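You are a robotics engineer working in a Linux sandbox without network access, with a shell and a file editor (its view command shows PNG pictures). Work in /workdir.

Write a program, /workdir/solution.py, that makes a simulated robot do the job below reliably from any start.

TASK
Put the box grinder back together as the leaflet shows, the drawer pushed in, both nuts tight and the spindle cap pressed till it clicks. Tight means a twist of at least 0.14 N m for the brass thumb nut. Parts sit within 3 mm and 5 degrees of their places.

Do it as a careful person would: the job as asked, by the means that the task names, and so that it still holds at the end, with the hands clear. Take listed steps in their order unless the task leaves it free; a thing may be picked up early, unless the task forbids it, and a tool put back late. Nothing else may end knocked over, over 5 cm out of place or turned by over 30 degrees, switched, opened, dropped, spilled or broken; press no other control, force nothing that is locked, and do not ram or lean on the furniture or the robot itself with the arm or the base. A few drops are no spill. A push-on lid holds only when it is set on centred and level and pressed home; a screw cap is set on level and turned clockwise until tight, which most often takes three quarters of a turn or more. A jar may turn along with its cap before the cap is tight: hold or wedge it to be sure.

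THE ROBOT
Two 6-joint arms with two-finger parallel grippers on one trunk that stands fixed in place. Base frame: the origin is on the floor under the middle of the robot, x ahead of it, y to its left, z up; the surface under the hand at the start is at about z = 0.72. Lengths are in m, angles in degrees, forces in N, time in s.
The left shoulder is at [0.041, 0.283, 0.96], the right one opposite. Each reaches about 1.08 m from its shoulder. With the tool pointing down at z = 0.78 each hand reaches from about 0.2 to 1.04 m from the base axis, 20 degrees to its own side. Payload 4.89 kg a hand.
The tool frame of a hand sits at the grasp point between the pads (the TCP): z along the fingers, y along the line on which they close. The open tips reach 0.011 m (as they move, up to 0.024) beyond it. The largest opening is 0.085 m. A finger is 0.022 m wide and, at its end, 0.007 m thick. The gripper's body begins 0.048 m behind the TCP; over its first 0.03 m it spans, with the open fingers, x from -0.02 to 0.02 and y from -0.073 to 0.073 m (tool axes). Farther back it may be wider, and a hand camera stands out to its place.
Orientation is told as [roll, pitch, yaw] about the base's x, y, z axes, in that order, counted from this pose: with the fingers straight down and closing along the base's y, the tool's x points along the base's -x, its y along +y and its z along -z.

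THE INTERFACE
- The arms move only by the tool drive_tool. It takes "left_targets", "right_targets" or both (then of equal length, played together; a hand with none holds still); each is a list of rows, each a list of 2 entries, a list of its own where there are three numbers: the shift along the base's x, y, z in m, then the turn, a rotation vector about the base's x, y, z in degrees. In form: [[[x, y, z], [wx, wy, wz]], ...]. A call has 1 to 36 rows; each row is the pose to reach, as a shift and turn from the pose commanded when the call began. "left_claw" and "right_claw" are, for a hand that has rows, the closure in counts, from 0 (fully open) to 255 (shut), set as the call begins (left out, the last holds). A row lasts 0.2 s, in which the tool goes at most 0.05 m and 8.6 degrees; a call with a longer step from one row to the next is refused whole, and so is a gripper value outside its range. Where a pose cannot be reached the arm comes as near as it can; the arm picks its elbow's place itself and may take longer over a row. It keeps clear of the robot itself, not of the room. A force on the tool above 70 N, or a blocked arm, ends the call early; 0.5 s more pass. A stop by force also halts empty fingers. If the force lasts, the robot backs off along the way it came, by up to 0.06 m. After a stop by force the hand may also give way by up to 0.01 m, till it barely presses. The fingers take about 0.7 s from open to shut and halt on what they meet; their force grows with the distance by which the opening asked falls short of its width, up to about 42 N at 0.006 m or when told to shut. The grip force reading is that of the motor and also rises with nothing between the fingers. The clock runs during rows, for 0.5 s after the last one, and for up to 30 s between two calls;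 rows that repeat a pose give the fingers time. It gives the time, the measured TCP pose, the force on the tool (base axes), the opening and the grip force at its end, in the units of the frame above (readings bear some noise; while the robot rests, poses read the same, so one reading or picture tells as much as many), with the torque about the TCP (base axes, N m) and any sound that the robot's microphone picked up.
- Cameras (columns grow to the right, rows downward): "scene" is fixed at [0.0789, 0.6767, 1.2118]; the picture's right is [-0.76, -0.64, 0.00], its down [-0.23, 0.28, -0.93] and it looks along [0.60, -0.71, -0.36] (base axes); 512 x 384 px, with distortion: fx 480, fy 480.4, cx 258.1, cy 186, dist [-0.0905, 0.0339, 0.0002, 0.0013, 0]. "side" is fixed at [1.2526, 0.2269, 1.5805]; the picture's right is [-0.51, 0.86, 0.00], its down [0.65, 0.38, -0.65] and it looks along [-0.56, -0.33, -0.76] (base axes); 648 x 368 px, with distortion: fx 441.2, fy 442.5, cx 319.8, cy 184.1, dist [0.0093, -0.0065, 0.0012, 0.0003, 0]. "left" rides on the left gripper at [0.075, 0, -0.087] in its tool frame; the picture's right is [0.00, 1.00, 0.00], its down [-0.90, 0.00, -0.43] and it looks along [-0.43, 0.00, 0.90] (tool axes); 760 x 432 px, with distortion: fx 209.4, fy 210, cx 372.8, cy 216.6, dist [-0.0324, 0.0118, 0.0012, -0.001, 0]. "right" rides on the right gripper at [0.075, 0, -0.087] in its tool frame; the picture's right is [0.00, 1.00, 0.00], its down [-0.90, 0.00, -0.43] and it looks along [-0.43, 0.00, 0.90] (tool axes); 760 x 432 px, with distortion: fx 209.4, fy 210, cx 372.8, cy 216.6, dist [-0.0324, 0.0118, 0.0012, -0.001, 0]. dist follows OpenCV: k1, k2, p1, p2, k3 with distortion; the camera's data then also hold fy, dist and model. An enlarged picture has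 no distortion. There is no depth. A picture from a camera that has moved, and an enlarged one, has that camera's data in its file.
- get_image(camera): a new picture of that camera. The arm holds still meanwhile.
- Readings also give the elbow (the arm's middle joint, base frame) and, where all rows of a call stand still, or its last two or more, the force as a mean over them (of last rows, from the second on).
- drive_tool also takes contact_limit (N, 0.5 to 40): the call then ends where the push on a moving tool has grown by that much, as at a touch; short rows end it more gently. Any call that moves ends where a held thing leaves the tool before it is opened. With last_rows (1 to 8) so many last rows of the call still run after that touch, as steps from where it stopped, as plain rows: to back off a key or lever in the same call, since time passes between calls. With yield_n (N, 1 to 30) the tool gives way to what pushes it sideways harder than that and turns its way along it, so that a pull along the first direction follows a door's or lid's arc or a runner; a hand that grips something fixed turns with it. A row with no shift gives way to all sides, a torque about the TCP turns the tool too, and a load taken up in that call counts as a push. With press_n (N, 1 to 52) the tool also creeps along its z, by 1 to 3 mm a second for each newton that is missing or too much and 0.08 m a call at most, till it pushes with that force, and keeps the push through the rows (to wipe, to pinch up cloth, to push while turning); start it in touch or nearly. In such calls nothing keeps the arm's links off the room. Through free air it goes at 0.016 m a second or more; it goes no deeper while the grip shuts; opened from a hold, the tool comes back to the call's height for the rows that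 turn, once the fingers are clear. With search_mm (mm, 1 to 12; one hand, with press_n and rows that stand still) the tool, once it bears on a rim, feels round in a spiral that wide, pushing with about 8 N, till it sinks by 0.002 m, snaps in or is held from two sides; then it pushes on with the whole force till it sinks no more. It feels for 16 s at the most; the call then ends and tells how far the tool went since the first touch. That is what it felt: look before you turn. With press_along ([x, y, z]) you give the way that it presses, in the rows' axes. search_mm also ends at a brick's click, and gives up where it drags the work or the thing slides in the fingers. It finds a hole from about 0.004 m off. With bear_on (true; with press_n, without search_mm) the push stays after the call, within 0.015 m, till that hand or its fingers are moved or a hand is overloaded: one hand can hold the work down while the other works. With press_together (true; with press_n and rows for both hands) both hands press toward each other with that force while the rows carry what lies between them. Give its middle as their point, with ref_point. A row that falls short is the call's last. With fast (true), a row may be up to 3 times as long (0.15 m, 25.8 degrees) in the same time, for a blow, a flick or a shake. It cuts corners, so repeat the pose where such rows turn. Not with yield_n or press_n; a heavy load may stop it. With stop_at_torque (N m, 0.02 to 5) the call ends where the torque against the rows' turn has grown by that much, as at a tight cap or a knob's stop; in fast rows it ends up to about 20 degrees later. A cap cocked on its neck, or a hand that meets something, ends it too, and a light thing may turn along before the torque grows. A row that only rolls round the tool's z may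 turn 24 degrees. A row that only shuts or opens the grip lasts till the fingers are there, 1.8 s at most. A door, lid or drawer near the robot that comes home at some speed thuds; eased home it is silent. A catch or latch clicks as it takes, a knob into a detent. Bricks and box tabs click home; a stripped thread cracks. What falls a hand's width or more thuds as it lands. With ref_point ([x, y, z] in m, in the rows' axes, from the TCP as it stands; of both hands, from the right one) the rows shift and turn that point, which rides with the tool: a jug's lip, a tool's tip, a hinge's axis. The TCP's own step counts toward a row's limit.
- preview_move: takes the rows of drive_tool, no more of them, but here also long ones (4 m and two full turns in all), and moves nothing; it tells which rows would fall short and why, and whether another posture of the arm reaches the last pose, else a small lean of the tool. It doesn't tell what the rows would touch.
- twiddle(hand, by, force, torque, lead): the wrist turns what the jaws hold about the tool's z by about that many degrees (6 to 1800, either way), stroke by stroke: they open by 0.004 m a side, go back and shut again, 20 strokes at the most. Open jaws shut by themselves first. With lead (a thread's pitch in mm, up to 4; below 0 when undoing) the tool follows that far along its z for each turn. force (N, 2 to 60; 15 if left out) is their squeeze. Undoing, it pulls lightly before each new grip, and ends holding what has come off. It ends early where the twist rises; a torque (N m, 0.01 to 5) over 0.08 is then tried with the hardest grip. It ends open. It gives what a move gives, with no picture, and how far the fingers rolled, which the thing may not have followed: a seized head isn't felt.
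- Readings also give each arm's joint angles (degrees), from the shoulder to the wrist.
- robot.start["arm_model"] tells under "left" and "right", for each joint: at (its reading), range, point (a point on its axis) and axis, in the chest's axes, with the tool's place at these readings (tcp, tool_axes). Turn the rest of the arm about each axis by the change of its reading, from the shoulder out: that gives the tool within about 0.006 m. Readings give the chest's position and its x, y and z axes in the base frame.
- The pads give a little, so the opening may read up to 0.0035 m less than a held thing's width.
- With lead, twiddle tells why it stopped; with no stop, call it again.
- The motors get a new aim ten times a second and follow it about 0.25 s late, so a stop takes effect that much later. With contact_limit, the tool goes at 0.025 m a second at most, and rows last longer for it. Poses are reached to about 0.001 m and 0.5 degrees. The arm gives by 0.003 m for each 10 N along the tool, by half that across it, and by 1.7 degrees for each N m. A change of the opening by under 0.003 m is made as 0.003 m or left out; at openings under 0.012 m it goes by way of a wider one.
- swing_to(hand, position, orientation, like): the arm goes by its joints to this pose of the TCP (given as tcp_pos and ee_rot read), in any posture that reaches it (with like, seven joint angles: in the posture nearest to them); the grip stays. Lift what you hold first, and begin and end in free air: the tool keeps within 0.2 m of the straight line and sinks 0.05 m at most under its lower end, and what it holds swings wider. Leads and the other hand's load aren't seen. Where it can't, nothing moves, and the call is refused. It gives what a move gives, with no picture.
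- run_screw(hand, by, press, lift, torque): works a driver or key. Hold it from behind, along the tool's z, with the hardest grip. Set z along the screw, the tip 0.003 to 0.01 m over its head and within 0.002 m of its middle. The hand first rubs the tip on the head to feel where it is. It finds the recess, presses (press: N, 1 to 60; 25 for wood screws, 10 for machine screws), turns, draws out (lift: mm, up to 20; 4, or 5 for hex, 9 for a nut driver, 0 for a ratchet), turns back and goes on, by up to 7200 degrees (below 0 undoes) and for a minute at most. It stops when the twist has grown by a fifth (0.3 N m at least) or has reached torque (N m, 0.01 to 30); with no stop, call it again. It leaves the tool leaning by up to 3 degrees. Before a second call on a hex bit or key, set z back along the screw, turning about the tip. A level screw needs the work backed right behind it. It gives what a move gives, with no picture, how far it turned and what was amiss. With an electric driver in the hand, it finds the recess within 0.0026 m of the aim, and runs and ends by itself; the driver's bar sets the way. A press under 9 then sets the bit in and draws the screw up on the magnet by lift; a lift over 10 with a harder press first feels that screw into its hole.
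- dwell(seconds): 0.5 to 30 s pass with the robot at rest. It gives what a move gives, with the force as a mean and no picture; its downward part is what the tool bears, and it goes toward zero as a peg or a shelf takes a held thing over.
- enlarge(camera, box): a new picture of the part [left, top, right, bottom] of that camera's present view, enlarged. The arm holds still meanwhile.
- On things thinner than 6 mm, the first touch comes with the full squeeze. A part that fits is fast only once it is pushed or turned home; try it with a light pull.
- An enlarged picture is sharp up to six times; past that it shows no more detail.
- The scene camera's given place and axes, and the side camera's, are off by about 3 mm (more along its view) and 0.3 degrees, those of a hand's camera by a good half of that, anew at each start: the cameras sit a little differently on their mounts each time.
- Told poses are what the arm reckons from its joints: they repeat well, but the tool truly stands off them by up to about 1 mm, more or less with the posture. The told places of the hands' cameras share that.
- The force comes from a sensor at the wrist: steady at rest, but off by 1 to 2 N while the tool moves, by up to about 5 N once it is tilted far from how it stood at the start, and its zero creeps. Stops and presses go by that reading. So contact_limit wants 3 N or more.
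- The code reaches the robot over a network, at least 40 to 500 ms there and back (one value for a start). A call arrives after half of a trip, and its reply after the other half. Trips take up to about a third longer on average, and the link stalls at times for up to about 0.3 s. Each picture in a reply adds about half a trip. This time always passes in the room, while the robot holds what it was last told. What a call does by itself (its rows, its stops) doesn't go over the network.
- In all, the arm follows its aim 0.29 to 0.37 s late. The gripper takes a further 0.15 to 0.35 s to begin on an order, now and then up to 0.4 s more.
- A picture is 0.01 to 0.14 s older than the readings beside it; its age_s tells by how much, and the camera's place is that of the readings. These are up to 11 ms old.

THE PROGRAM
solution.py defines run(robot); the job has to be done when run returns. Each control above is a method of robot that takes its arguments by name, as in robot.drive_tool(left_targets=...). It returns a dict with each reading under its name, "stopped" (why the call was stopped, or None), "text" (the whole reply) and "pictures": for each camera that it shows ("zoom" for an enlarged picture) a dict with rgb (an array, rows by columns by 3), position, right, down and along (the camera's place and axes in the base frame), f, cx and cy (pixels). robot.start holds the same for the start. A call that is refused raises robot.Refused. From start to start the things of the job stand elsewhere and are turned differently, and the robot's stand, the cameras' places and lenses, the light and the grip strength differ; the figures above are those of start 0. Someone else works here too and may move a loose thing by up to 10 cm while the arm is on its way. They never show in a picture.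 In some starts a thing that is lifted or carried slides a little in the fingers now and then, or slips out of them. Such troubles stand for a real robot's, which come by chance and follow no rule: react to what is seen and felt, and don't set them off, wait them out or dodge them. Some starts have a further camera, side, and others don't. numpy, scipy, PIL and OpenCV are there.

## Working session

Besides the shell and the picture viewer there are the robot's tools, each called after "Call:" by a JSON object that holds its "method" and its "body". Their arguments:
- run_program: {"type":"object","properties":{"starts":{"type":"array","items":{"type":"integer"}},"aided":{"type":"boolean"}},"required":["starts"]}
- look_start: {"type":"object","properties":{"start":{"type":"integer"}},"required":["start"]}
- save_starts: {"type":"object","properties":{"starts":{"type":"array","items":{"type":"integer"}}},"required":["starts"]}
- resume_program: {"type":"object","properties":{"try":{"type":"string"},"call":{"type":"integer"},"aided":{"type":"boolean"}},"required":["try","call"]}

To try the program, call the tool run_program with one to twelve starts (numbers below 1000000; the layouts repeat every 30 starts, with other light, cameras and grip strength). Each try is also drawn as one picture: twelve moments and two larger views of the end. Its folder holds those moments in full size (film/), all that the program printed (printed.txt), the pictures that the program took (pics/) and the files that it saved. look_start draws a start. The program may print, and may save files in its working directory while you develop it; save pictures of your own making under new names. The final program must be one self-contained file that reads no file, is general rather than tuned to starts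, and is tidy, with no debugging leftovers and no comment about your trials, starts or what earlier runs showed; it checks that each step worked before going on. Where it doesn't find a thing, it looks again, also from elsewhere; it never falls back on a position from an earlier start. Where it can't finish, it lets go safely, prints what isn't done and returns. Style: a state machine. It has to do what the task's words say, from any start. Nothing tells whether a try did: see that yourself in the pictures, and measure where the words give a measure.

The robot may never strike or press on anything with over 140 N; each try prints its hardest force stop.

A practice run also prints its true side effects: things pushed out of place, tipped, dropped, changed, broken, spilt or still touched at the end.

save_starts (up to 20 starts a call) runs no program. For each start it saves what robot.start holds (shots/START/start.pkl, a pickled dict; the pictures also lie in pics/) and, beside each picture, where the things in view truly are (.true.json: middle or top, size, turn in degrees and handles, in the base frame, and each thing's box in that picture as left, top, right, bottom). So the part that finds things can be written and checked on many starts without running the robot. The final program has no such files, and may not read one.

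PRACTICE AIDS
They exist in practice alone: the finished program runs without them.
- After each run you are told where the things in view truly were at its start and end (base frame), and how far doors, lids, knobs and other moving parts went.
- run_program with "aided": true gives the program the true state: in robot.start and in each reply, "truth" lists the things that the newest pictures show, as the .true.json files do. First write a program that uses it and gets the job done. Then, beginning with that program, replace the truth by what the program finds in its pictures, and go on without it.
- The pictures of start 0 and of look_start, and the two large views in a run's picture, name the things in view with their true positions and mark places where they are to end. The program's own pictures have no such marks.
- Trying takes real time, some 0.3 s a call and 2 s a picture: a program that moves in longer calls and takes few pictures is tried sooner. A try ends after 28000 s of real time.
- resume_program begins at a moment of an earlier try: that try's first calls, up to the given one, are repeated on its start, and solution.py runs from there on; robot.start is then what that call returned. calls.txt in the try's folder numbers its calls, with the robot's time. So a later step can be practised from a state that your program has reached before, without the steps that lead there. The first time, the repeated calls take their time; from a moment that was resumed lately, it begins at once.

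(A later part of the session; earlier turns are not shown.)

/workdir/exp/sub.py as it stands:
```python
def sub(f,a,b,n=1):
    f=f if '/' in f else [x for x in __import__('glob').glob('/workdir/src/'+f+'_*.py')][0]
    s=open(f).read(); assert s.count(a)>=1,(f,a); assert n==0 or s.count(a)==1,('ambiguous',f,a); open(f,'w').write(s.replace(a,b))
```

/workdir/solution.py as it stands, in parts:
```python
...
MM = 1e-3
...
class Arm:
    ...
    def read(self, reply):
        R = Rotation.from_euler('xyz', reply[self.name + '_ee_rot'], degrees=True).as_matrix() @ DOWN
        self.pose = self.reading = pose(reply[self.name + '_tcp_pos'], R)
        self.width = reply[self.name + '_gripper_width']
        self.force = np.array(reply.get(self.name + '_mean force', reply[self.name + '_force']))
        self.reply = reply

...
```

```bash
cd /workdir && cat build.sh && diff -r src src_037 && ./build.sh && wc solution.py && python -m pyflakes solution.py; awk 'length>120' solution.py | wc -l; python - <<'E'
import ast,re
s=open('solution.py').read()
t=ast.parse(s)
names=[]
for n in ast.walk(t):
    if isinstance(n,(ast.FunctionDef,ast.ClassDef)): names.append(n.name)
for n in t.body:
    if isinstance(n,ast.Assign):
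        for x in n.targets:
            for y in ast.walk(x):
                if isinstance(y,ast.Name): names.append(y.id)
    if isinstance(n,(ast.Import,ast.ImportFrom)):
        for a in n.names: names.append(a.asname or a.name)
for k in sorted(set(names)):
    if len(re.findall(r'\b'+re.escape(k)+r'\b',s))<2: print('unused',k)
E
grep -n -i -E "truth|open\(|pickle|debug|TODO|start [0-9]|trial" solution.py
```

```text
#!/bin/bash
# usage: build.sh [extra files]  -> solution.py
cd /workdir; cat src/[a-z]_*.py "$@" > solution.py; python3 -c "import ast;ast.parse(open('solution.py').read())"
  2226  14755 116966 solution.py
78
unused __getitem__
unused align
unused carry
unused choose
unused fasten
unused finish
unused give_up
unused insert
unused recover
unused set_down
unused verify
1669:        todo = self.loose_parts()
1672:        if self.world['drawer'] in todo:
1676:        for thing in todo:
python3.13: No module named pyflakes
```

```bash
cd /workdir && cat src/i_job.py
```

```text
# ---------------------------------------------------------------- the job

ORDER = ('drawer', 'ring', 'spindle', 'hopper', 'first nut', 'second nut', 'crank', 'cap')
FASTENED = ('drawer', 'nut', 'cap')     # parts that need more than being set in their places
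MOST_EFFORTS = 14       # picks and troubles with any one part
PITCH = 1.0             # of the studs' thread, mm
RING_NUDGE = MM * np.array([-.4, .3, 0])      # where the collar's bore lies from where the hand's camera sees it, in the tool frame
NUT_TORQUE = .2
NUT_LOOSE = .026        # the opening at which the fingers go round a nut, clear of the hopper
State = enum.Enum('State', 'SURVEY CHOOSE PICK CARRY SET_DOWN INSERT FASTEN VERIFY ALIGN INSPECT RECOVER GIVE_UP FINISH END')


class Job:
    """A state machine: each state is a method that returns the next state, or raises Trouble."""

    def __init__(self, robot):
        self.robot, self.world = robot, World()
        self.arms = [Arm(robot, 'left'), Arm(robot, 'right')]
        self.lookout = Lookout(robot, self.world, self.arms)
        self.planner = Planner(self.world, self.arms)
        self.box = self.world['box']
        self.arm, self.thing, self.goal = self.arms[0], None, None
        self.clear = None       # while the hand is among things, the free pose that it came from
        self.failed = None      # the state in which the last trouble came up
        self.efforts = collections.Counter()
        self.shunned = []       # holds that did not work, each with the place where the part then was
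        self.mishaps = 0        # with the present grip
        self.aligned = False    # the crank has been seen to point the way that the leaflet shows

    def run(self):
        state = State.SURVEY
        while state is not State.END:
            try:
                state = getattr(self, state.name.lower())()
            except (Trouble, self.robot.Refused) as trouble:
                print(f'{state.name.lower()}: {trouble}')
                self.efforts[self.thing] += 1
                hopeless = isinstance(trouble, Lost) or self.efforts[self.thing] > MOST_EFFORTS
                last_steps = {State.GIVE_UP: State.FINISH, State.FINISH: State.END}
                self.failed, state = state, last_steps.get(state, State.GIVE_UP if hopeless else State.RECOVER)

    # ------------------------------------------------------------ states

    def survey(self):
        """Find the work board and all the parts."""
        for _ in range(3):
            missing = self.lookout.survey()
            if not missing:
                self.lookout.locate(self.box)
                self.world.level_by(self.box.pose[:3, 3])
                return State.CHOOSE
        raise Lost('not found: ' + ', '.join(missing))

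    def choose(self):
        """Settle on the next part, or on the box if that stands badly, and measure where it is."""
        thing = next((self.world[name] for name in ORDER if not self.world[name].done), None)
        if thing is None:
            return State.INSPECT if self.aligned else State.ALIGN
        self.thing = thing
        if self.efforts[thing] > MOST_EFFORTS:
            return State.GIVE_UP
        if thing.host is self.box and thing.kind in FASTENED:
            return State.FASTEN
        if thing.kind == 'crank' and thing.host is None:
            self.lookout.find_square()
        if thing.host is None:
            self.lookout.locate(thing)
        if self.efforts[self.box] < 5 and self.planner.box_should_move():
            self.thing = self.box
            self.lookout.locate(self.box)
        return State.PICK

    def pick(self):
        thing = self.thing
        self.efforts[thing] += 1
        shunned = [(arm, i) for arm, i, place in self.shunned if np.linalg.norm(place - thing.middle) < .008]
        arm, i, thing.pose = self.planner.plan_pick(thing, shunned)
        self.shunned.append((arm, i, thing.middle))
        self.arm, hold = self.lookout.use(arm), holds_of(thing.kind)[i]
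        self.approach(thing.pose @ hold.tool @ pose(-APPROACH * Z), opening_for(hold.width))
        if not self.lookout.recheck(arm, thing):
            raise Trouble(f'the {thing.name} is no longer where it was')
        grasp = thing.pose @ hold.tool
        self.go(grasp @ pose(-.025 * Z))
        self.go(grasp, contact_limit=6)
        miss = apply(inv(grasp), arm.pose[:3, 3]) * [1, 0, 1]
        arm.set_opening(0)
        if abs(arm.width - hold.width + .0015) > .003:
            raise Trouble(f'the fingers did not close on the {thing.name}')
        self.shunned.pop()
        lift = .01 if thing is self.box else SEATS[thing.kind].lead * MM if thing.host else LIFT
        arm.held, thing.host, thing.placing = thing, arm, shifted(inv(hold.tool), -miss)
        self.clear, self.mishaps = shifted(arm.aim, lift * Z), 0
        self.go(self.clear, contact_limit=25 if thing is self.box else 8)
        self.clear = None
        return State.CARRY

    def carry(self):
        """Bring the held part to its place on the box if the grip allows that, else to where it can be gripped anew."""
        arm = self.arm
        self.goal = self.planner.plan_place(arm, self.lookout.check_grip(arm) and self.mishaps < 3)
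        if self.goal.host and not self.lookout.sight_box(arm, self.tool_for(self.goal.pose())[:3, :3]):
            self.lookout.locate(self.box)
            raise Trouble('the box was no longer where it had been')
        self.approach(self.tool_for(self.goal.pose(1)))
        return State.INSERT if self.goal.host else State.SET_DOWN

    def set_down(self):
        arm, thing = self.arm, self.thing
        self.lookout.check_grip(arm)
        self.lower(self.world.headroom(thing.shape, thing.pose))
        if thing is self.box:
            self.lookout.locate(thing)
        return State.CHOOSE

    def insert(self):
        arm, thing = self.arm, self.thing
        self.lookout.recheck(arm, self.box, (.4, .4, .3, .15, .15, .3))
        if not self.mind_grip():
            raise Trouble(f'the {thing.name} does not show between the fingers')
        self.clear, arm.heard_click = self.tool_for(self.goal.pose(1)), False
        if not (self.slide_in() if thing.kind == 'drawer' else self.sink_in()):
            raise Trouble(f'the {thing.name} does not go in')
        if thing.kind != 'nut':
            self.let_go(self.box)
            thing.placing[2, 3] = max(thing.placing[2, 3], self.goal.placing[2, 3])
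        return State.FASTEN if thing.kind in FASTENED else State.VERIFY

    def fasten(self):
        dict(drawer=self.push_drawer, nut=self.tighten_nut, cap=self.press_cap)[self.thing.kind]()
        return State.VERIFY

    def verify(self):
        """See that the part sits in its place."""
        arm, thing, lookout = self.arm, self.thing, self.lookout
        plain = thing.kind not in FASTENED and lookout.recheck(arm, self.box) and lookout.recheck(arm, thing) and sits(thing)
        if not (plain or lookout.inspect(thing) or lookout.inspect(thing)):
            thing.attach(None)
            raise Trouble(f'the {thing.name} does not show on the box')
        if not sits(thing) or thing.kind in FASTENED and not thing.fast:
            raise Trouble(f'the {thing.name} is not yet home')
        thing.done = True
        return State.CHOOSE

    def align(self):
        """Turn the crank till it points the way that the leaflet shows."""
        self.thing = crank = self.world['crank']
        self.lookout.find_crank()
        off = heading(crank.placing[:3, 0])
        self.aligned = abs(off) < 2.5
        if not self.aligned:
            self.efforts[crank] += 1
            self.lead_crank(np.clip(-off, -70, 70))
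        return State.CHOOSE if self.efforts[crank] <= MOST_EFFORTS else State.GIVE_UP

    def inspect(self):
        """The drawer is the only part that nothing holds: see that it has stayed in."""
        self.thing = drawer = self.world['drawer']
        drawer.done = not self.lookout.inspect(drawer) or sits(drawer)
        return State.FINISH if drawer.done else State.CHOOSE

    def recover(self):
        """Get the hand free, and go on from how things now stand."""
        thing = self.thing
        self.withdraw()
        if thing is None:
            return State.SURVEY
        if self.box.pose is None:
            self.lookout.locate(self.box)
        if self.arm.held:
            self.mishaps += 1
            return State.CARRY
        if thing.host is None and self.failed is State.INSERT:
            thing.attach(self.box)
        if thing.host is self.box and self.failed in (State.PICK, State.INSERT, State.FASTEN):
            return State.VERIFY
        if thing.host is None and thing.pose is not None:
            thing.pose = self.world.resting(thing.shape, thing.pose)
        return State.CHOOSE

    def give_up(self):
        """Put down whatever is held."""
        arm = self.arm
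        self.withdraw()
        if arm.held:
            with contextlib.suppress(Trouble):
                self.approach(self.tool_for(self.planner.plan_place(arm, False).pose(1)))
        if arm.held:
            self.lower(self.world.headroom(arm.held.shape, arm.held.pose))
        return State.FINISH

    def finish(self):
        undone = [name for name in ORDER if not self.world[name].done] + ['the turn of the crank'] * (not self.aligned)
        print('not done: ' + ', '.join(undone) if undone else 'the grinder is together')
        for arm in self.arms:
            self.lookout.park(arm)
        return State.END

    # ------------------------------------------------------------ putting in

    def shortfall(self):
        """How far the held part still has to go into its seat, in mm."""
        return (self.goal.placing - inv(self.box.pose) @ self.thing.pose)[:3, 3] @ SEATS[self.thing.kind].way / MM

    def mind_grip(self):
        """Measure the grip once more; tells whether the part shows. One that has slid far needs a new plan."""
        thing = self.thing
        planned = apply(thing.placing, thing.shape.hull)
        shows = self.lookout.check_grip(self.arm)
        if np.abs(apply(thing.placing, thing.shape.hull) - planned).max() > .002:
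            raise Trouble(f'the {thing.name} has slid in the fingers')
        return shows

    def slide_in(self):
        """Bring the drawer up to the opening, try it a little to all sides if it butts, and let the walls guide it."""
        arm, seat, axes = self.arm, SEATS['drawer'], self.box.pose[:3, :3] * MM
        before = self.box.pose @ pose(MM * (seat.places[0] - (seat.entry + 4) * Y))
        self.go(self.tool_for(shifted(before, axes @ (4 * Z))), contact_limit=6)
        for side, up in ((0, 0), (.8, 0), (-.8, 0), (0, -.9), (0, .9), (1.4, -.6), (-1.4, -.6)):
            self.go(self.tool_for(shifted(before, axes @ [side, 0, up])), speed=.02)
            if not arm.move(shifted(arm.aim, axes @ (14 * Y)), speed=.005, contact_limit=4.5, yield_n=2):
                arm.move(shifted(arm.aim, axes @ (self.shortfall() * Y)), speed=.015, contact_limit=7, yield_n=2)
                return self.shortfall() < seat.short
            if side == 0:
                self.mind_grip()
        return False

    def sink_in(self):
        """Lower the held part into its seat. Where it bears on a rim, try it a little to all sides, then feel round for the way in."""
        arm, seat, up = self.arm, SEATS[self.thing.kind], self.box.pose[:3, 2] * MM
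        nudge, left = pose(RING_NUDGE * (self.thing.kind == 'ring')), seat.entry + 2
        shifts = [(size * MM * turn((way + 72 * size) * Z) @ X, 0) for size in (.6, 1.1) for way in range(0, 720, 144)]
        twists = [(0 * X, yaw) for yaw in (6, -6, 12, -12, 18, -18) if self.thing.kind == 'crank']
        for count, (shift, yaw) in enumerate([(0 * X, 0)] + shifts[:5] + twists + shifts[5:]):
            aim = shifted(self.tool_for(self.goal.pose() @ pose(R=turn(yaw * Z))) @ nudge, shift)
            self.go(shifted(aim, (left + 2) * up), contact_limit=8)
            arm.move(shifted(aim, -up), speed=.007, contact_limit=4)
            left = self.shortfall()
            if left <= seat.short:
                return True
            if count % 5 == 0:
                self.mind_grip()
        for force in (8, 12, 18):
            self.hold_still(press_n=force, search_mm=3, press_along=unit(-up).tolist())
            if self.shortfall() > seat.short:
                arm.move(shifted(arm.aim, -(self.shortfall() + 1) * up), speed=.007, contact_limit=4)
            if self.shortfall() <= seat.short:
                return True
        return False

    # ------------------------------------------------------------ fastening

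    def push_drawer(self):
        """Push on the knob with the shut fingers."""
        drawer = self.thing
        out = max(0, SEATS['drawer'].places[0][1] - drawer.placing[1, 3] / MM)
        touch = pose(MM * (SEATS['drawer'].places[0] + np.array([0, -KNOB_END - 11, 16])) + tip_reach(0) * Z)
        tool, = self.take_up([[touch @ pose(R=turn(yaw * Z) @ DOWN)] for yaw in (90, 270)], 0, MM * np.array([0, -out - 12, 50]))
        way = self.box.pose[:3, 1] * MM
        self.go(shifted(tool, -(out + 12) * way), contact_limit=5)
        self.go(shifted(tool, -4 * way), contact_limit=5)
        self.arm.move(shifted(tool, 2.5 * way), speed=.005, contact_limit=3)
        drawer.placing, drawer.fast = pose(np.array(SEATS['drawer'].places[0]) * MM), True
        self.go(shifted(tool, -10 * way))
        self.leave(shifted(tool, .07 * Z - 10 * way))
        self.arm.set_opening(OPEN)

    def tighten_nut(self):
        """Turn it down stroke by stroke, till two fresh grips in a row meet the torque."""
        nut, hold, seat = self.thing, holds_of('nut')[0], SEATS['nut']
        if not self.arm.held:
            tools = [[pose(nut.placing[:3, 3], turn(yaw * Z)) @ hold.tool] for yaw in seat.yaws]
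            self.go(*self.take_up(tools, opening_for(hold.width), APPROACH * Z), contact_limit=5)
        arm = self.arm
        nut.attach(self.box)
        arm.held = None
        yaw = heading((inv(self.box.pose) @ arm.aim @ inv(hold.tool))[:3, 0])
        nut.placing = pose(nut.placing[:3, 3], turn(yaw * Z))
        home, met = seat.places[0][2] * MM, 0
        start, end = self.planner.plan_sweep(arm, nut, shifted(nut.pose, (home - nut.placing[2, 3]) * Z) @ hold.tool, NUT_LOOSE)
        for _ in range(int(8 * 360 / (end - start))):
            arm.roll(nut.pose @ hold.tool, start, NUT_LOOSE)
            stopped = arm.roll(nut.pose @ hold.tool, end, 0, stop_at_torque=NUT_TORQUE)
            if abs(arm.width - hold.width) > .003:
                raise Trouble(f'the fingers did not close on the {nut.name}')
            met = met + 1 if 'torque' in (stopped or '') else 0
            nut.fast = met == 2
            if nut.fast:
                break
            nut.placing[2, 3] = max(home, nut.placing[2, 3] - PITCH * MM * (end - start) / 360)
        arm.set_opening(NUT_LOOSE)
        self.leave(arm.aim @ pose(-APPROACH * Z))

    def press_cap(self):
        """Press on its top with the shut fingers."""
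        cap = self.thing
        top = cap.placing[:3, 3] + CAP_HEIGHT * MM * Z + tip_reach(0) * Z
        tool, = self.take_up([[pose(top, turn(yaw * Z) @ DOWN)] for yaw in range(0, 360, 15)], 0, .03 * Z)
        arm = self.arm
        arm.move(tool, contact_limit=4)
        for rows, force in ((15, 40), (30, 52)):
            self.hold_still(rows, press_n=force)
            cap.fast = any(arm.heard_click for arm in self.arms)
            if cap.fast:
                break
        cap.placing[2, 3] = SEATS['cap'].places[0][2] * MM
        arm.move(shifted(arm.aim, .02 * Z), speed=.05)      # the arm has given under the push, so this falls short
        self.leave(shifted(tool, APPROACH * Z))
        arm.set_opening(OPEN)

    def lead_crank(self, swing):
        """Lead the knob round between loose fingers. Shutting them at the end sets it exactly."""
        crank = self.thing
        hub, width = crank.placing[:3, 3], GRIPS['crank'][1].width * MM
        level = pose(hub, turn(heading(crank.placing[:3, 0]) * Z))
        tools = [level @ hold.tool for hold in holds_of('crank') if hold.width == width and hold.cost < 3 and abs(hold.tool[1, 1]) > .99]
        arcs = [[turned(tool, turn(a * Z), hub) for a in np.linspace(0, swing, int(abs(swing) / 5) + 2)] for tool in tools]
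        arc = self.take_up(arcs, opening_for(width), APPROACH * Z)
        self.go(arc[0], contact_limit=5)
        self.clear = shifted(arc[-1], APPROACH * Z)
        if self.arm.follow(arc + arc[-1:], contact_limit=6):
            raise Trouble('the crank does not turn')
        self.arm.set_opening(width - .002)
        self.arm.set_opening(opening_for(width))
        crank.placing = turned(crank.placing, turn(swing * Z), hub)
        self.leave(self.clear)

    # ------------------------------------------------------------ small moves

    def tool_for(self, T):
        """The tool pose that has the held thing at T."""
        return T @ inv(self.arm.held.placing)

    def go(self, T, **options):
        stopped = self.arm.move(T, **options)
        if stopped:
            raise Trouble(f'the {self.arm.name} arm was stopped: {stopped}')

    def hold_still(self, rows=2, **options):
        return self.arm.follow([self.arm.aim] * rows, **options)

    def approach(self, T, opening=None):
        travel(self.world, self.arm, T, opening)
        self.clear = T

    def leave(self, T):
        self.go(T, speed=.08)
        self.clear = None

    def take_up(self, paths, opening, away):
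        """Bring a hand near the start of the handiest of some tool paths, given in the box's frame, and return that path."""
        arm, path = self.planner.plan_reach(self.arm, self.thing, paths, opening, away)
        self.arm = self.lookout.use(arm)
        self.approach(self.box.pose @ shifted(path[0], away), opening)
        return [self.box.pose @ T for T in path]

    def let_go(self, host):
        arm = self.arm
        arm.held.attach(host)
        arm.held = None
        arm.set_opening(opening_for(arm.width))
        self.leave(arm.aim @ pose(-APPROACH * Z))

    def lower(self, height):
        """Set the held thing down on what lies about this far below it."""
        arm, thing, start = self.arm, self.arm.held, self.arm.aim
        for width in (arm.width, opening_for(arm.width)):
            height = min(height, self.world.headroom(gripper_shape(round(width / MM)), start) - .002)
        if height < .005 or not arm.move(shifted(start, (.004 - height) * Z), contact_limit=4):
            arm.move(shifted(start, -(height + .002) * Z), speed=.005, contact_limit=3)
        self.let_go(None)
        thing.pose = self.world.resting(thing.shape, thing.pose)

    def withdraw(self):
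        """Take the hand straight back to where it was last free. A part that sticks is left where it is."""
        arm, clear = self.arm, self.clear
        self.clear = None
        if arm.held and clear is not None and arm.move(clear, contact_limit=25 if arm.held is self.box else 8):
            near_box = np.linalg.norm((arm.held.middle - self.box.middle)[:2]) < .1 and arm.held is not self.box
            self.let_go(self.box if near_box else None)
        elif not arm.held and clear is not None:
            arm.set_opening(opening_for(arm.width))
            arm.move(clear, contact_limit=8)
        if not arm.held:
            arm.set_opening(OPEN)


def run(robot):
    Job(robot).run()
```

```bash
cd /workdir && python - <<'E'
exec(open('exp/sub.py').read())
sub('i','''"""Turn it down stroke by stroke, till two fresh grips in a row meet the torque."""''','''"""Turn it down stroke by stroke, till two of three fresh grips in a row meet the torque."""''')
sub('i','home, met = seat.places[0][2] * MM, 0','home, met = seat.places[0][2] * MM, collections.deque(maxlen=3)')
sub('i','''            met = met + 1 if 'torque' in (stopped or '') else 0
            nut.fast = met == 2
''','''            met.append('torque' in (stopped or ''))
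            nut.fast = sum(met) == 2
''')
E
./build.sh; awk '{print length}' solution.py | sort -n | tail -5; awk 'length>130' solution.py | wc -l; md5sum solution.py
```

```text
135
136
136
136
137
18
f9e7beb251f2de7505d3780c0fe06f96  solution.py
```

```bash
cd /workdir && awk 'length>120{print FILENAME":"FNR":"$0}' src/[a-z]_*.py | sed 's/^src\///; s/_[a-z]*\.py//'
```

```text
a:203:        grid = np.stack(np.meshgrid(*[np.linspace(a, b, int((b - a) / step) + 2) for a, b in zip(lo, hi)]), -1).reshape(-1, 3)
a:233:                    hit = (t > 0) & (s >= 0) & (s <= 1) & ((gap == 1) | (np.abs(o[..., 0] + way[..., 0] * t) <= gap * r))
b:23:    s.block(WALNUT, -36.3, 36.3, 36, 51.7, BOX_FLOOR, 57, edges=False).line((-51.7, 51.7, BOX_FLOOR), (51.7, 51.7, BOX_FLOOR))
b:32:        s.lathe(STEEL, [(0, BOSS_TOP), (3, BOSS_TOP), (3, STUD_TOP - 1), (0, STUD_TOP)], (k * STUD, k * STUD, 0), smooth=(2,))
b:48:    return s.lathe(WALNUT, [(0, 38.7), (4, 38.7), (4, 46.4), (7.9, 46.4), (7.9, 56), (6, 57.8), (0, 57.8)], (0, 0, 23.5), -Y).done()
b:58:    s = Shape(1.5).rod(STEEL, 2.5, 0, 9).lathe(WHITE, [(0, 9), (12.1, 9), (12.1, 11.7), (6.5, 28), (0, 28)], smooth=(2,))
b:73:    return Shape(1.2).lathe(BRASS, [(3.3, 0), (6.8, 0), (6.8, 4), (11, 4.5), (11, 13.5), (10.5, 14), (3.8, 14), (3.3, 13.5)]).done()
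b:106:    return Shape(6).block(GREY, -150, 150, -310, 310, -9, 0, edges=False).rectangle(-146.5, 146.5, -306.5, 306.5, 0).done()
b:110:    s = Shape(4).block(WHITE, 0, 70, -210, 210, 0, 297, edges=False).block(WHITE, 0, 170, -210, 210, 0, 160, edges=False)
b:116:SHAPES = dict(doorway=doorway_shape(), square=square_shape(), stand=stand_shape(), board=board_shape(), leaflet=leaflet_shape(),
b:120:# the ways in which a part can lie: its direction that points up, and after how many degrees of turning it looks the same
b:152:        s.block(BLACK, -38, 38, -38, 38, -205, -100, edges=False).block(BLACK, -56, -30, -20, 20, -140, -84, edges=False)
b:163:        for a, b in (((11, 6.77, -36), (11, 6.77, -6)), ((11, 1.66, -36), (11, 1.66, -6)), ((11, 2.1, -37.05), (11, 6.3, -37.05)),
b:164:                     ((11, 2.2, -2.87), (11, 6.3, -2.87)), ((-11, .15, -36), (-11, .15, -7)), ((-5, .15, .53), (5, .15, .53)),
c:67:        pieces = [(np.array(list(itertools.product(*block.T))), T) for shape, T in self.solids for block in shape.blocks]
c:100:    slopes = [np.linalg.norm(gx * np.cos(a) + gy * np.sin(a), axis=2) for a in np.arange(8, dtype=np.float32) * np.pi / 8]
c:102:    return np.stack([.5 * cv2.GaussianBlur(cv2.dilate(m, np.ones((3, 3))), (0, 0), 1) + .5 * cv2.blur(m, (2, 2)) for m in maps], -1)
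c:130:            slope = np.stack([((view.project(points + 1e-2 * MM * e) - uv) * normals).sum(1) / 1e-2 for e in (X, Y, Z)], 1)
c:145:            step = np.linalg.solve(J.T @ (J * weight[:, None]) + np.diag(firmness), J.T @ (weight * gap) - firmness * total)
d:31:        self.neighbour = self.bones(self.parking) * [1, -1, 1]      # the other arm, which is parked while this one works
d:103:        return max(d for d in np.arange(.4, 1.2, .005) if self.reaches(pose([self.base[0] + d, self.base[1], height], DOWN)))
d:147:        path = self.line(self.aim, goal, min(ROW_SHIFT, speed * .2), self.held.placing[:3, 3] if self.held else np.zeros(3))
d:191:        view = self.picture(apply(self.pose, [[.011, side, tip + .005], [.011, -side, tip - .055], [.011, side, tip - .055]]))
e:42:        names = ('leaflet', 'box', 'hopper', 'drawer', 'ring', 'stand', 'first nut', 'second nut', 'cap', 'crank', 'spindle')
e:67:        return B is not None and point[2] > B[2, 3] + BOX_TOP * MM and np.abs(apply(inv(B), point)[:2]).max() < BOX_SIDE * MM
e:128:        gaps = [self.gap_to(gripper_shape(round(width / MM)), T, most), links[:, 2].min() - LINK_RADIUS - world.table - BOARD_HEIGHT]
e:147:                gaps += [self.gap_to(arm.held.shape, T @ arm.held.placing), world.headroom(arm.held.shape, T @ arm.held.placing)]
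e:168:        for room, back, height in itertools.product(((.018, False), (.008, False), (.008, True)), (0, .06, .15), heights):
e:169:            stations = [start, raised(start, world.table + height, back), raised(goal, world.table + height, back), goal]
f:6:SEED_STUFF = dict(box=WALNUT, hopper=GREEN, drawer=PINE, ring=WHITE, spindle=WHITE, stand=PINE, nut=BRASS, cap=BLACK, crank=PINE)
f:7:EDGE_LEANS = dict(drawer=(9,), ring=(12, 24), nut=(12, 24), cap=(12, 24))       # of parts that lie half on the board, degrees
f:48:            kernel = 1. * (out < 0) * (out > -.04) - 1. * (out > 0) * (out < .03) * (q[..., 0] < (size[0] / 2 if open_behind else 1))
f:49:            match = cv2.filter2D(found, -1, (kernel / np.abs(kernel).sum()).astype(np.float32), borderType=cv2.BORDER_CONSTANT)
f:86:        """Places where something of the thing's size shows, by its colour or its corners, either on the box or beside it."""
f:100:        found = self.mosaic(views, cells, measure, [] if perched else world.solids([thing])) * (world.off_board(cells) < .22)
f:103:        peaks = np.argwhere((found == cv2.dilate(found, np.ones((int(4 * size) | 1,) * 2))) & (found > max(.02, .3 * found.max())))
f:116:            tables.append((view, uv[0, 0], zoom, (edge_maps(logs) - .3) * inside, self.evidence(view, uv, logs) * inside))
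f:125:                    uv = np.clip((view.project(at + shifts[:, None]) - corner) / zoom + .5, 0, len(table) - 1).astype(int)
f:172:                scores.append((edges - .3).sum() / (.4 * min(500, len(shape.lines) + 40)) + colours.sum() / shape.bulk / 8)
f:178:        adrift = min(max(world.headroom(shape, T, .003), -world.headroom(shape, T, -.003)), abs(world.settle(shape, T)[0, 2]))
f:186:        shown = [(view.sees(probes, others).mean() ** 2 / view.pixel(spot) * unit(view.eye - spot)[2], view) for view in views]
f:205:        return max((best(turned(thing.pose, turn(a * pads[:3, 1]), pads[:3, 3]), shifts) for a in range(-42, 43, 3)), key=first)[1]
g:8:SEEN = collections.defaultdict(lambda: .56, box=.62, hopper=.8, ring=.72, cap=.5)   # the share of its edges that has to show
g:42:                paths = [next(filter(None, (arm.line(arm.aim, pose((x + dx - back, y + dy, 1.04), turn(pitch * Y) @ DOWN))
g:74:                thing.pose = self.examine(thing, self.finder.candidates(thing, views, world.board[:3, 3], .56, 12)[:4])[1]
g:85:        for scale, back in sorted(itertools.product((1, 1.25, 1.6), (0, .25, .5, .9, -.25)), key=lambda e: e[0] + abs(e[1])):
g:88:            if any(shape.hides(apply(inv(T), [point + .009 * unit(eye - point)]), apply(inv(T), eye))[0] for shape, T in solids):
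g:94:                if radius / distance - .56 < ray[0] / ray[2] < .3 and abs(ray[1]) < .75 * ray[2] and room.gap(arm, T, arm.width) > .022:
g:101:        """Two level directions about square to this one, the hand's side first. They differ from one look at a thing to the next."""
g:112:        """Look closely for a thing, within some share of its size from a pose. Gives the merit that it has to spare, and its pose."""
g:170:            sign, others = ((drawer.shape, drawer.pose), [drawer]) if drawer.host is box else ((SHAPES['doorway'], T), [])
g:217:                   for out in range(0, seat.entry + 3, 3) for yaw in (range(-24, 25, 4) if thing.kind in TURNABLE else (0,))]
g:224:        guesses = [spindle.pose @ pose(1.3 * MM * way, turn(yaw * Z)) for yaw in range(0, 90, 15) for way in (0 * X, X, Y, -X, -Y)]
g:237:        """Take over the pose that suits the pictures best, starting from some guesses; tells whether the thing shows there."""
g:261:        pads = pose(apply(arm.pose, (tip_reach(arm.width) - .005) * Z), np.stack([across, closing, np.cross(across, closing)], 1))
g:273:            rolled = [turned(T, turn(a * T[:3, 2]), pads[:3, 3]) for T in (thing.pose, best[1]) for a in range(-30, 31, 3)]
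h:21:LOOKS_ALIKE = dict(box=360, drawer=360, ring=180, spindle=15, hopper=180, nut=15, crank=360, cap=15)    # after this turn
h:61:        leans = (0, 10, -10, 20, -20) if kind in ('box', 'drawer', 'hopper') else np.arange(-180, 180, 7.5 if kind == 'spindle' else 15)
h:108:            return [Goal(box, pose(MM * (seat.places[0] - out * seat.way)), MM * ((out - seat.lead) * seat.way + 4 * Z), (out - 36) / 3)
h:111:            under, top = (self.world['spindle'].placing, .08) if thing.kind == 'crank' else (self.world['crank'].placing, .014)
h:115:        taken = [t.placing[:3, 3] for t in self.world.things.values() if t.kind == thing.kind and t.host is box and t is not thing]
h:166:        """Whether the box stands badly for the rest of the work, can still be taken by its collar, and has a better place."""
h:171:        return not self.workable(box.pose, self.room_for(box, self.world['drawer']).points[:, :2]) and bool(self.box_places())
h:187:            beside = np.linalg.norm(np.maximum(np.abs((others - B[:2, 3]) @ B[:2, :2]) - BOX_SIDE * MM, 0), axis=1).min()
h:195:        """Lists of goals for a thing, the best first: its own places; then, for a new grip, a roomy spot where it stands upright,
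h:226:        strained = [(cost + self.strain(arm, poses[0], width), item, poses, wanted) for item, cost, poses, wanted in options]
h:241:        options = [(goal, goal.cost, [goal.pose(s) @ tool for s in (0, 1, .5)] + [goal.pose() @ retreat], 0 if goal.host else .01)
h:287:            goal = self.best_goal(room, arm, thing, inv(thing.placing), arm.width, [g for g in goals if may_seat or not g.host])[1]
h:296:            options = [(path, turn_size(B @ path[0], arm.pose) / 90, [B @ shifted(T, k * away) for k in (0, 1) for T in path], 0)
i:9:RING_NUDGE = MM * np.array([-.4, .3, 0])      # where the collar's bore lies from where the hand's camera sees it, in the tool frame
i:12:State = enum.Enum('State', 'SURVEY CHOOSE PICK CARRY SET_DOWN INSERT FASTEN VERIFY ALIGN INSPECT RECOVER GIVE_UP FINISH END')
i:138:        plain = thing.kind not in FASTENED and lookout.recheck(arm, self.box) and lookout.recheck(arm, thing) and sits(thing)
i:231:        """Lower the held part into its seat. Where it bears on a rim, try it a little to all sides, then feel round for the way in."""
i:260:        tool, = self.take_up([[touch @ pose(R=turn(yaw * Z) @ DOWN)] for yaw in (90, 270)], 0, MM * np.array([0, -out - 12, 50]))
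i:282:        start, end = self.planner.plan_sweep(arm, nut, shifted(nut.pose, (home - nut.placing[2, 3]) * Z) @ hold.tool, NUT_LOOSE)
i:318:        tools = [level @ hold.tool for hold in holds_of('crank') if hold.width == width and hold.cost < 3 and abs(hold.tool[1, 1]) > .99]
i:319:        arcs = [[turned(tool, turn(a * Z), hub) for a in np.linspace(0, swing, int(abs(swing) / 5) + 2)] for tool in tools]
i:353:        """Bring a hand near the start of the handiest of some tool paths, given in the box's frame, and return that path."""
```

```bash
cd /workdir && cp solution.py v/before_wrap.py && cat > exp/wrap.py <<'E'
import tokenize, io, glob, sys
W=120
for f in sorted(glob.glob('src/[a-z]_*.py')):
    src=open(f).read(); lines=src.split('\n')
    toks=list(tokenize.generate_tokens(io.StringIO(src).readline))
    stack=[]; cand={}
    prev=None
    for t in toks:
        r,c=t.start
        if stack and prev and prev.end[0]==r and prev.end[1]<c and t.type!=tokenize.COMMENT:
            pr=None
            if t.string=='for': pr=0
            elif t.string in('if','else'): pr=1
            elif prev.string==',': pr=1.5
            elif t.string in ('and','or'): pr=2
            elif t.string in ('+','-','&','|'): pr=3
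            elif t.string in ('*','@','/'): pr=4
            if pr is not None: cand.setdefault(r,[]).append((len(stack)*5+pr,c,stack[-1]+1))
        if t.type==tokenize.OP and t.string in '([{': stack.append(c)
        if t.type==tokenize.OP and t.string in ')]}': stack.pop()
        prev=t
    out=[]
    for i,l in enumerate(lines,1):
        if len(l)>W:
            ok=[(p,-c,ind) for p,c,ind in cand.get(i,[]) if c-1<=W and ind+len(l)-c<=W and ind<50 and p<12 and c>50]
            if ok and '#' not in l:
                p,c,ind=min(ok); c=-c
                a,b=l[:c].rstrip(),' '*ind+l[c:]
                print(f[4],i); print(a); print(b)
                out+=[a,b]; continue
            print('MANUAL',f[4],i)
        out.append(l)
    if len(sys.argv)>1: open(f,'w').write('\n'.join(out))
E
python exp/wrap.py
```

```text
a 203
        grid = np.stack(np.meshgrid(*[np.linspace(a, b, int((b - a) / step) + 2) for a, b in zip(lo, hi)]),
                        -1).reshape(-1, 3)
MANUAL a 233
b 23
    s.block(WALNUT, -36.3, 36.3, 36, 51.7, BOX_FLOOR, 57,
            edges=False).line((-51.7, 51.7, BOX_FLOOR), (51.7, 51.7, BOX_FLOOR))
b 32
        s.lathe(STEEL, [(0, BOSS_TOP), (3, BOSS_TOP), (3, STUD_TOP - 1), (0, STUD_TOP)], (k * STUD, k * STUD, 0),
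                smooth=(2,))
b 48
    return s.lathe(WALNUT, [(0, 38.7), (4, 38.7), (4, 46.4), (7.9, 46.4), (7.9, 56), (6, 57.8), (0, 57.8)],
                   (0, 0, 23.5), -Y).done()
b 58
    s = Shape(1.5).rod(STEEL, 2.5, 0, 9).lathe(WHITE, [(0, 9), (12.1, 9), (12.1, 11.7), (6.5, 28), (0, 28)],
                                               smooth=(2,))
b 73
    return Shape(1.2).lathe(BRASS, [(3.3, 0), (6.8, 0), (6.8, 4), (11, 4.5), (11, 13.5), (10.5, 14), (3.8, 14),
                                    (3.3, 13.5)]).done()
b 106
    return Shape(6).block(GREY, -150, 150, -310, 310, -9, 0,
                          edges=False).rectangle(-146.5, 146.5, -306.5, 306.5, 0).done()
b 110
    s = Shape(4).block(WHITE, 0, 70, -210, 210, 0, 297,
                       edges=False).block(WHITE, 0, 170, -210, 210, 0, 160, edges=False)
b 116
SHAPES = dict(doorway=doorway_shape(), square=square_shape(), stand=stand_shape(), board=board_shape(),
              leaflet=leaflet_shape(),
MANUAL b 120
b 152
        s.block(BLACK, -38, 38, -38, 38, -205, -100,
                edges=False).block(BLACK, -56, -30, -20, 20, -140, -84, edges=False)
b 163
        for a, b in (((11, 6.77, -36), (11, 6.77, -6)), ((11, 1.66, -36), (11, 1.66, -6)),
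                     ((11, 2.1, -37.05), (11, 6.3, -37.05)),
b 164
                     ((11, 2.2, -2.87), (11, 6.3, -2.87)), ((-11, .15, -36), (-11, .15, -7)),
                     ((-5, .15, .53), (5, .15, .53)),
c 67
        pieces = [(np.array(list(itertools.product(*block.T))), T) for shape, T in self.solids
                  for block in shape.blocks]
c 100
    slopes = [np.linalg.norm(gx * np.cos(a) + gy * np.sin(a), axis=2)
              for a in np.arange(8, dtype=np.float32) * np.pi / 8]
c 102
    return np.stack([.5 * cv2.GaussianBlur(cv2.dilate(m, np.ones((3, 3))), (0, 0), 1) + .5 * cv2.blur(m, (2, 2))
                     for m in maps], -1)
c 130
            slope = np.stack([((view.project(points + 1e-2 * MM * e) - uv) * normals).sum(1) / 1e-2 for e in (X, Y, Z)],
                             1)
c 145
            step = np.linalg.solve(J.T @ (J * weight[:, None]) + np.diag(firmness),
                                   J.T @ (weight * gap) - firmness * total)
MANUAL d 31
d 103
        return max(d for d in np.arange(.4, 1.2, .005)
                   if self.reaches(pose([self.base[0] + d, self.base[1], height], DOWN)))
d 147
        path = self.line(self.aim, goal, min(ROW_SHIFT, speed * .2), self.held.placing[:3, 3] if self.held
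                         else np.zeros(3))
MANUAL d 191
e 42
        names = ('leaflet', 'box', 'hopper', 'drawer', 'ring', 'stand', 'first nut', 'second nut', 'cap', 'crank',
                 'spindle')
MANUAL e 67
e 128
        gaps = [self.gap_to(gripper_shape(round(width / MM)), T, most),
                links[:, 2].min() - LINK_RADIUS - world.table - BOARD_HEIGHT]
e 147
                gaps += [self.gap_to(arm.held.shape, T @ arm.held.placing),
                         world.headroom(arm.held.shape, T @ arm.held.placing)]
MANUAL e 168
e 169
            stations = [start, raised(start, world.table + height, back), raised(goal, world.table + height, back),
                        goal]
f 6
SEED_STUFF = dict(box=WALNUT, hopper=GREEN, drawer=PINE, ring=WHITE, spindle=WHITE, stand=PINE, nut=BRASS, cap=BLACK,
                  crank=PINE)
MANUAL f 7
MANUAL f 48
f 49
            match = cv2.filter2D(found, -1, (kernel / np.abs(kernel).sum()).astype(np.float32),
                                 borderType=cv2.BORDER_CONSTANT)
MANUAL f 86
f 100
        found = self.mosaic(views, cells, measure, [] if perched
                            else world.solids([thing])) * (world.off_board(cells) < .22)
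f 103
        peaks = np.argwhere((found == cv2.dilate(found, np.ones((int(4 * size) | 1,) * 2)))
                            & (found > max(.02, .3 * found.max())))
f 116
            tables.append((view, uv[0, 0], zoom, (edge_maps(logs) - .3) * inside,
                           self.evidence(view, uv, logs) * inside))
f 125
                    uv = np.clip((view.project(at + shifts[:, None]) - corner) / zoom + .5, 0,
                                 len(table) - 1).astype(int)
f 172
                scores.append((edges - .3).sum() / (.4 * min(500, len(shape.lines) + 40))
                              + colours.sum() / shape.bulk / 8)
f 178
        adrift = min(max(world.headroom(shape, T, .003), -world.headroom(shape, T, -.003)),
                     abs(world.settle(shape, T)[0, 2]))
f 186
        shown = [(view.sees(probes, others).mean() ** 2 / view.pixel(spot) * unit(view.eye - spot)[2], view)
                 for view in views]
f 205
        return max((best(turned(thing.pose, turn(a * pads[:3, 1]), pads[:3, 3]), shifts) for a in range(-42, 43, 3)),
                   key=first)[1]
MANUAL g 8
MANUAL g 42
MANUAL g 74
g 85
        for scale, back in sorted(itertools.product((1, 1.25, 1.6), (0, .25, .5, .9, -.25)),
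                                  key=lambda e: e[0] + abs(e[1])):
g 88
            if any(shape.hides(apply(inv(T), [point + .009 * unit(eye - point)]), apply(inv(T), eye))[0]
                   for shape, T in solids):
MANUAL g 94
MANUAL g 101
MANUAL g 112
g 170
            sign, others = ((drawer.shape, drawer.pose),
                            [drawer]) if drawer.host is box else ((SHAPES['doorway'], T), [])
g 217
                   for out in range(0, seat.entry + 3, 3)
                   for yaw in (range(-24, 25, 4) if thing.kind in TURNABLE else (0,))]
g 224
        guesses = [spindle.pose @ pose(1.3 * MM * way, turn(yaw * Z)) for yaw in range(0, 90, 15)
                   for way in (0 * X, X, Y, -X, -Y)]
MANUAL g 237
g 261
        pads = pose(apply(arm.pose, (tip_reach(arm.width) - .005) * Z),
                    np.stack([across, closing, np.cross(across, closing)], 1))
g 273
            rolled = [turned(T, turn(a * T[:3, 2]), pads[:3, 3]) for T in (thing.pose, best[1])
                      for a in range(-30, 31, 3)]
MANUAL h 21
MANUAL h 61
h 108
            return [Goal(box, pose(MM * (seat.places[0] - out * seat.way)), MM * ((out - seat.lead) * seat.way + 4 * Z),
                         (out - 36) / 3)
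h 111
            under, top = (self.world['spindle'].placing,
                          .08) if thing.kind == 'crank' else (self.world['crank'].placing, .014)
h 115
        taken = [t.placing[:3, 3] for t in self.world.things.values()
                 if t.kind == thing.kind and t.host is box and t is not thing]
MANUAL h 166
MANUAL h 171
h 187
            beside = np.linalg.norm(np.maximum(np.abs((others - B[:2, 3]) @ B[:2, :2]) - BOX_SIDE * MM, 0),
                                    axis=1).min()
MANUAL h 195
h 226
        strained = [(cost + self.strain(arm, poses[0], width), item, poses, wanted)
                    for item, cost, poses, wanted in options]
h 241
        options = [(goal, goal.cost, [goal.pose(s) @ tool for s in (0, 1, .5)] + [goal.pose() @ retreat], 0 if goal.host
                    else .01)
h 287
            goal = self.best_goal(room, arm, thing, inv(thing.placing), arm.width,
                                  [g for g in goals if may_seat or not g.host])[1]
h 296
            options = [(path, turn_size(B @ path[0], arm.pose) / 90,
                        [B @ shifted(T, k * away) for k in (0, 1) for T in path], 0)
MANUAL i 9
MANUAL i 12
MANUAL i 138
MANUAL i 231
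i 260
        tool, = self.take_up([[touch @ pose(R=turn(yaw * Z) @ DOWN)] for yaw in (90, 270)], 0,
                             MM * np.array([0, -out - 12, 50]))
i 282
        start, end = self.planner.plan_sweep(arm, nut, shifted(nut.pose, (home - nut.placing[2, 3]) * Z) @ hold.tool,
                                             NUT_LOOSE)
i 318
        tools = [level @ hold.tool for hold in holds_of('crank')
                 if hold.width == width and hold.cost < 3 and abs(hold.tool[1, 1]) > .99]
i 319
        arcs = [[turned(tool, turn(a * Z), hub) for a in np.linspace(0, swing, int(abs(swing) / 5) + 2)]
                for tool in tools]
MANUAL i 353
```

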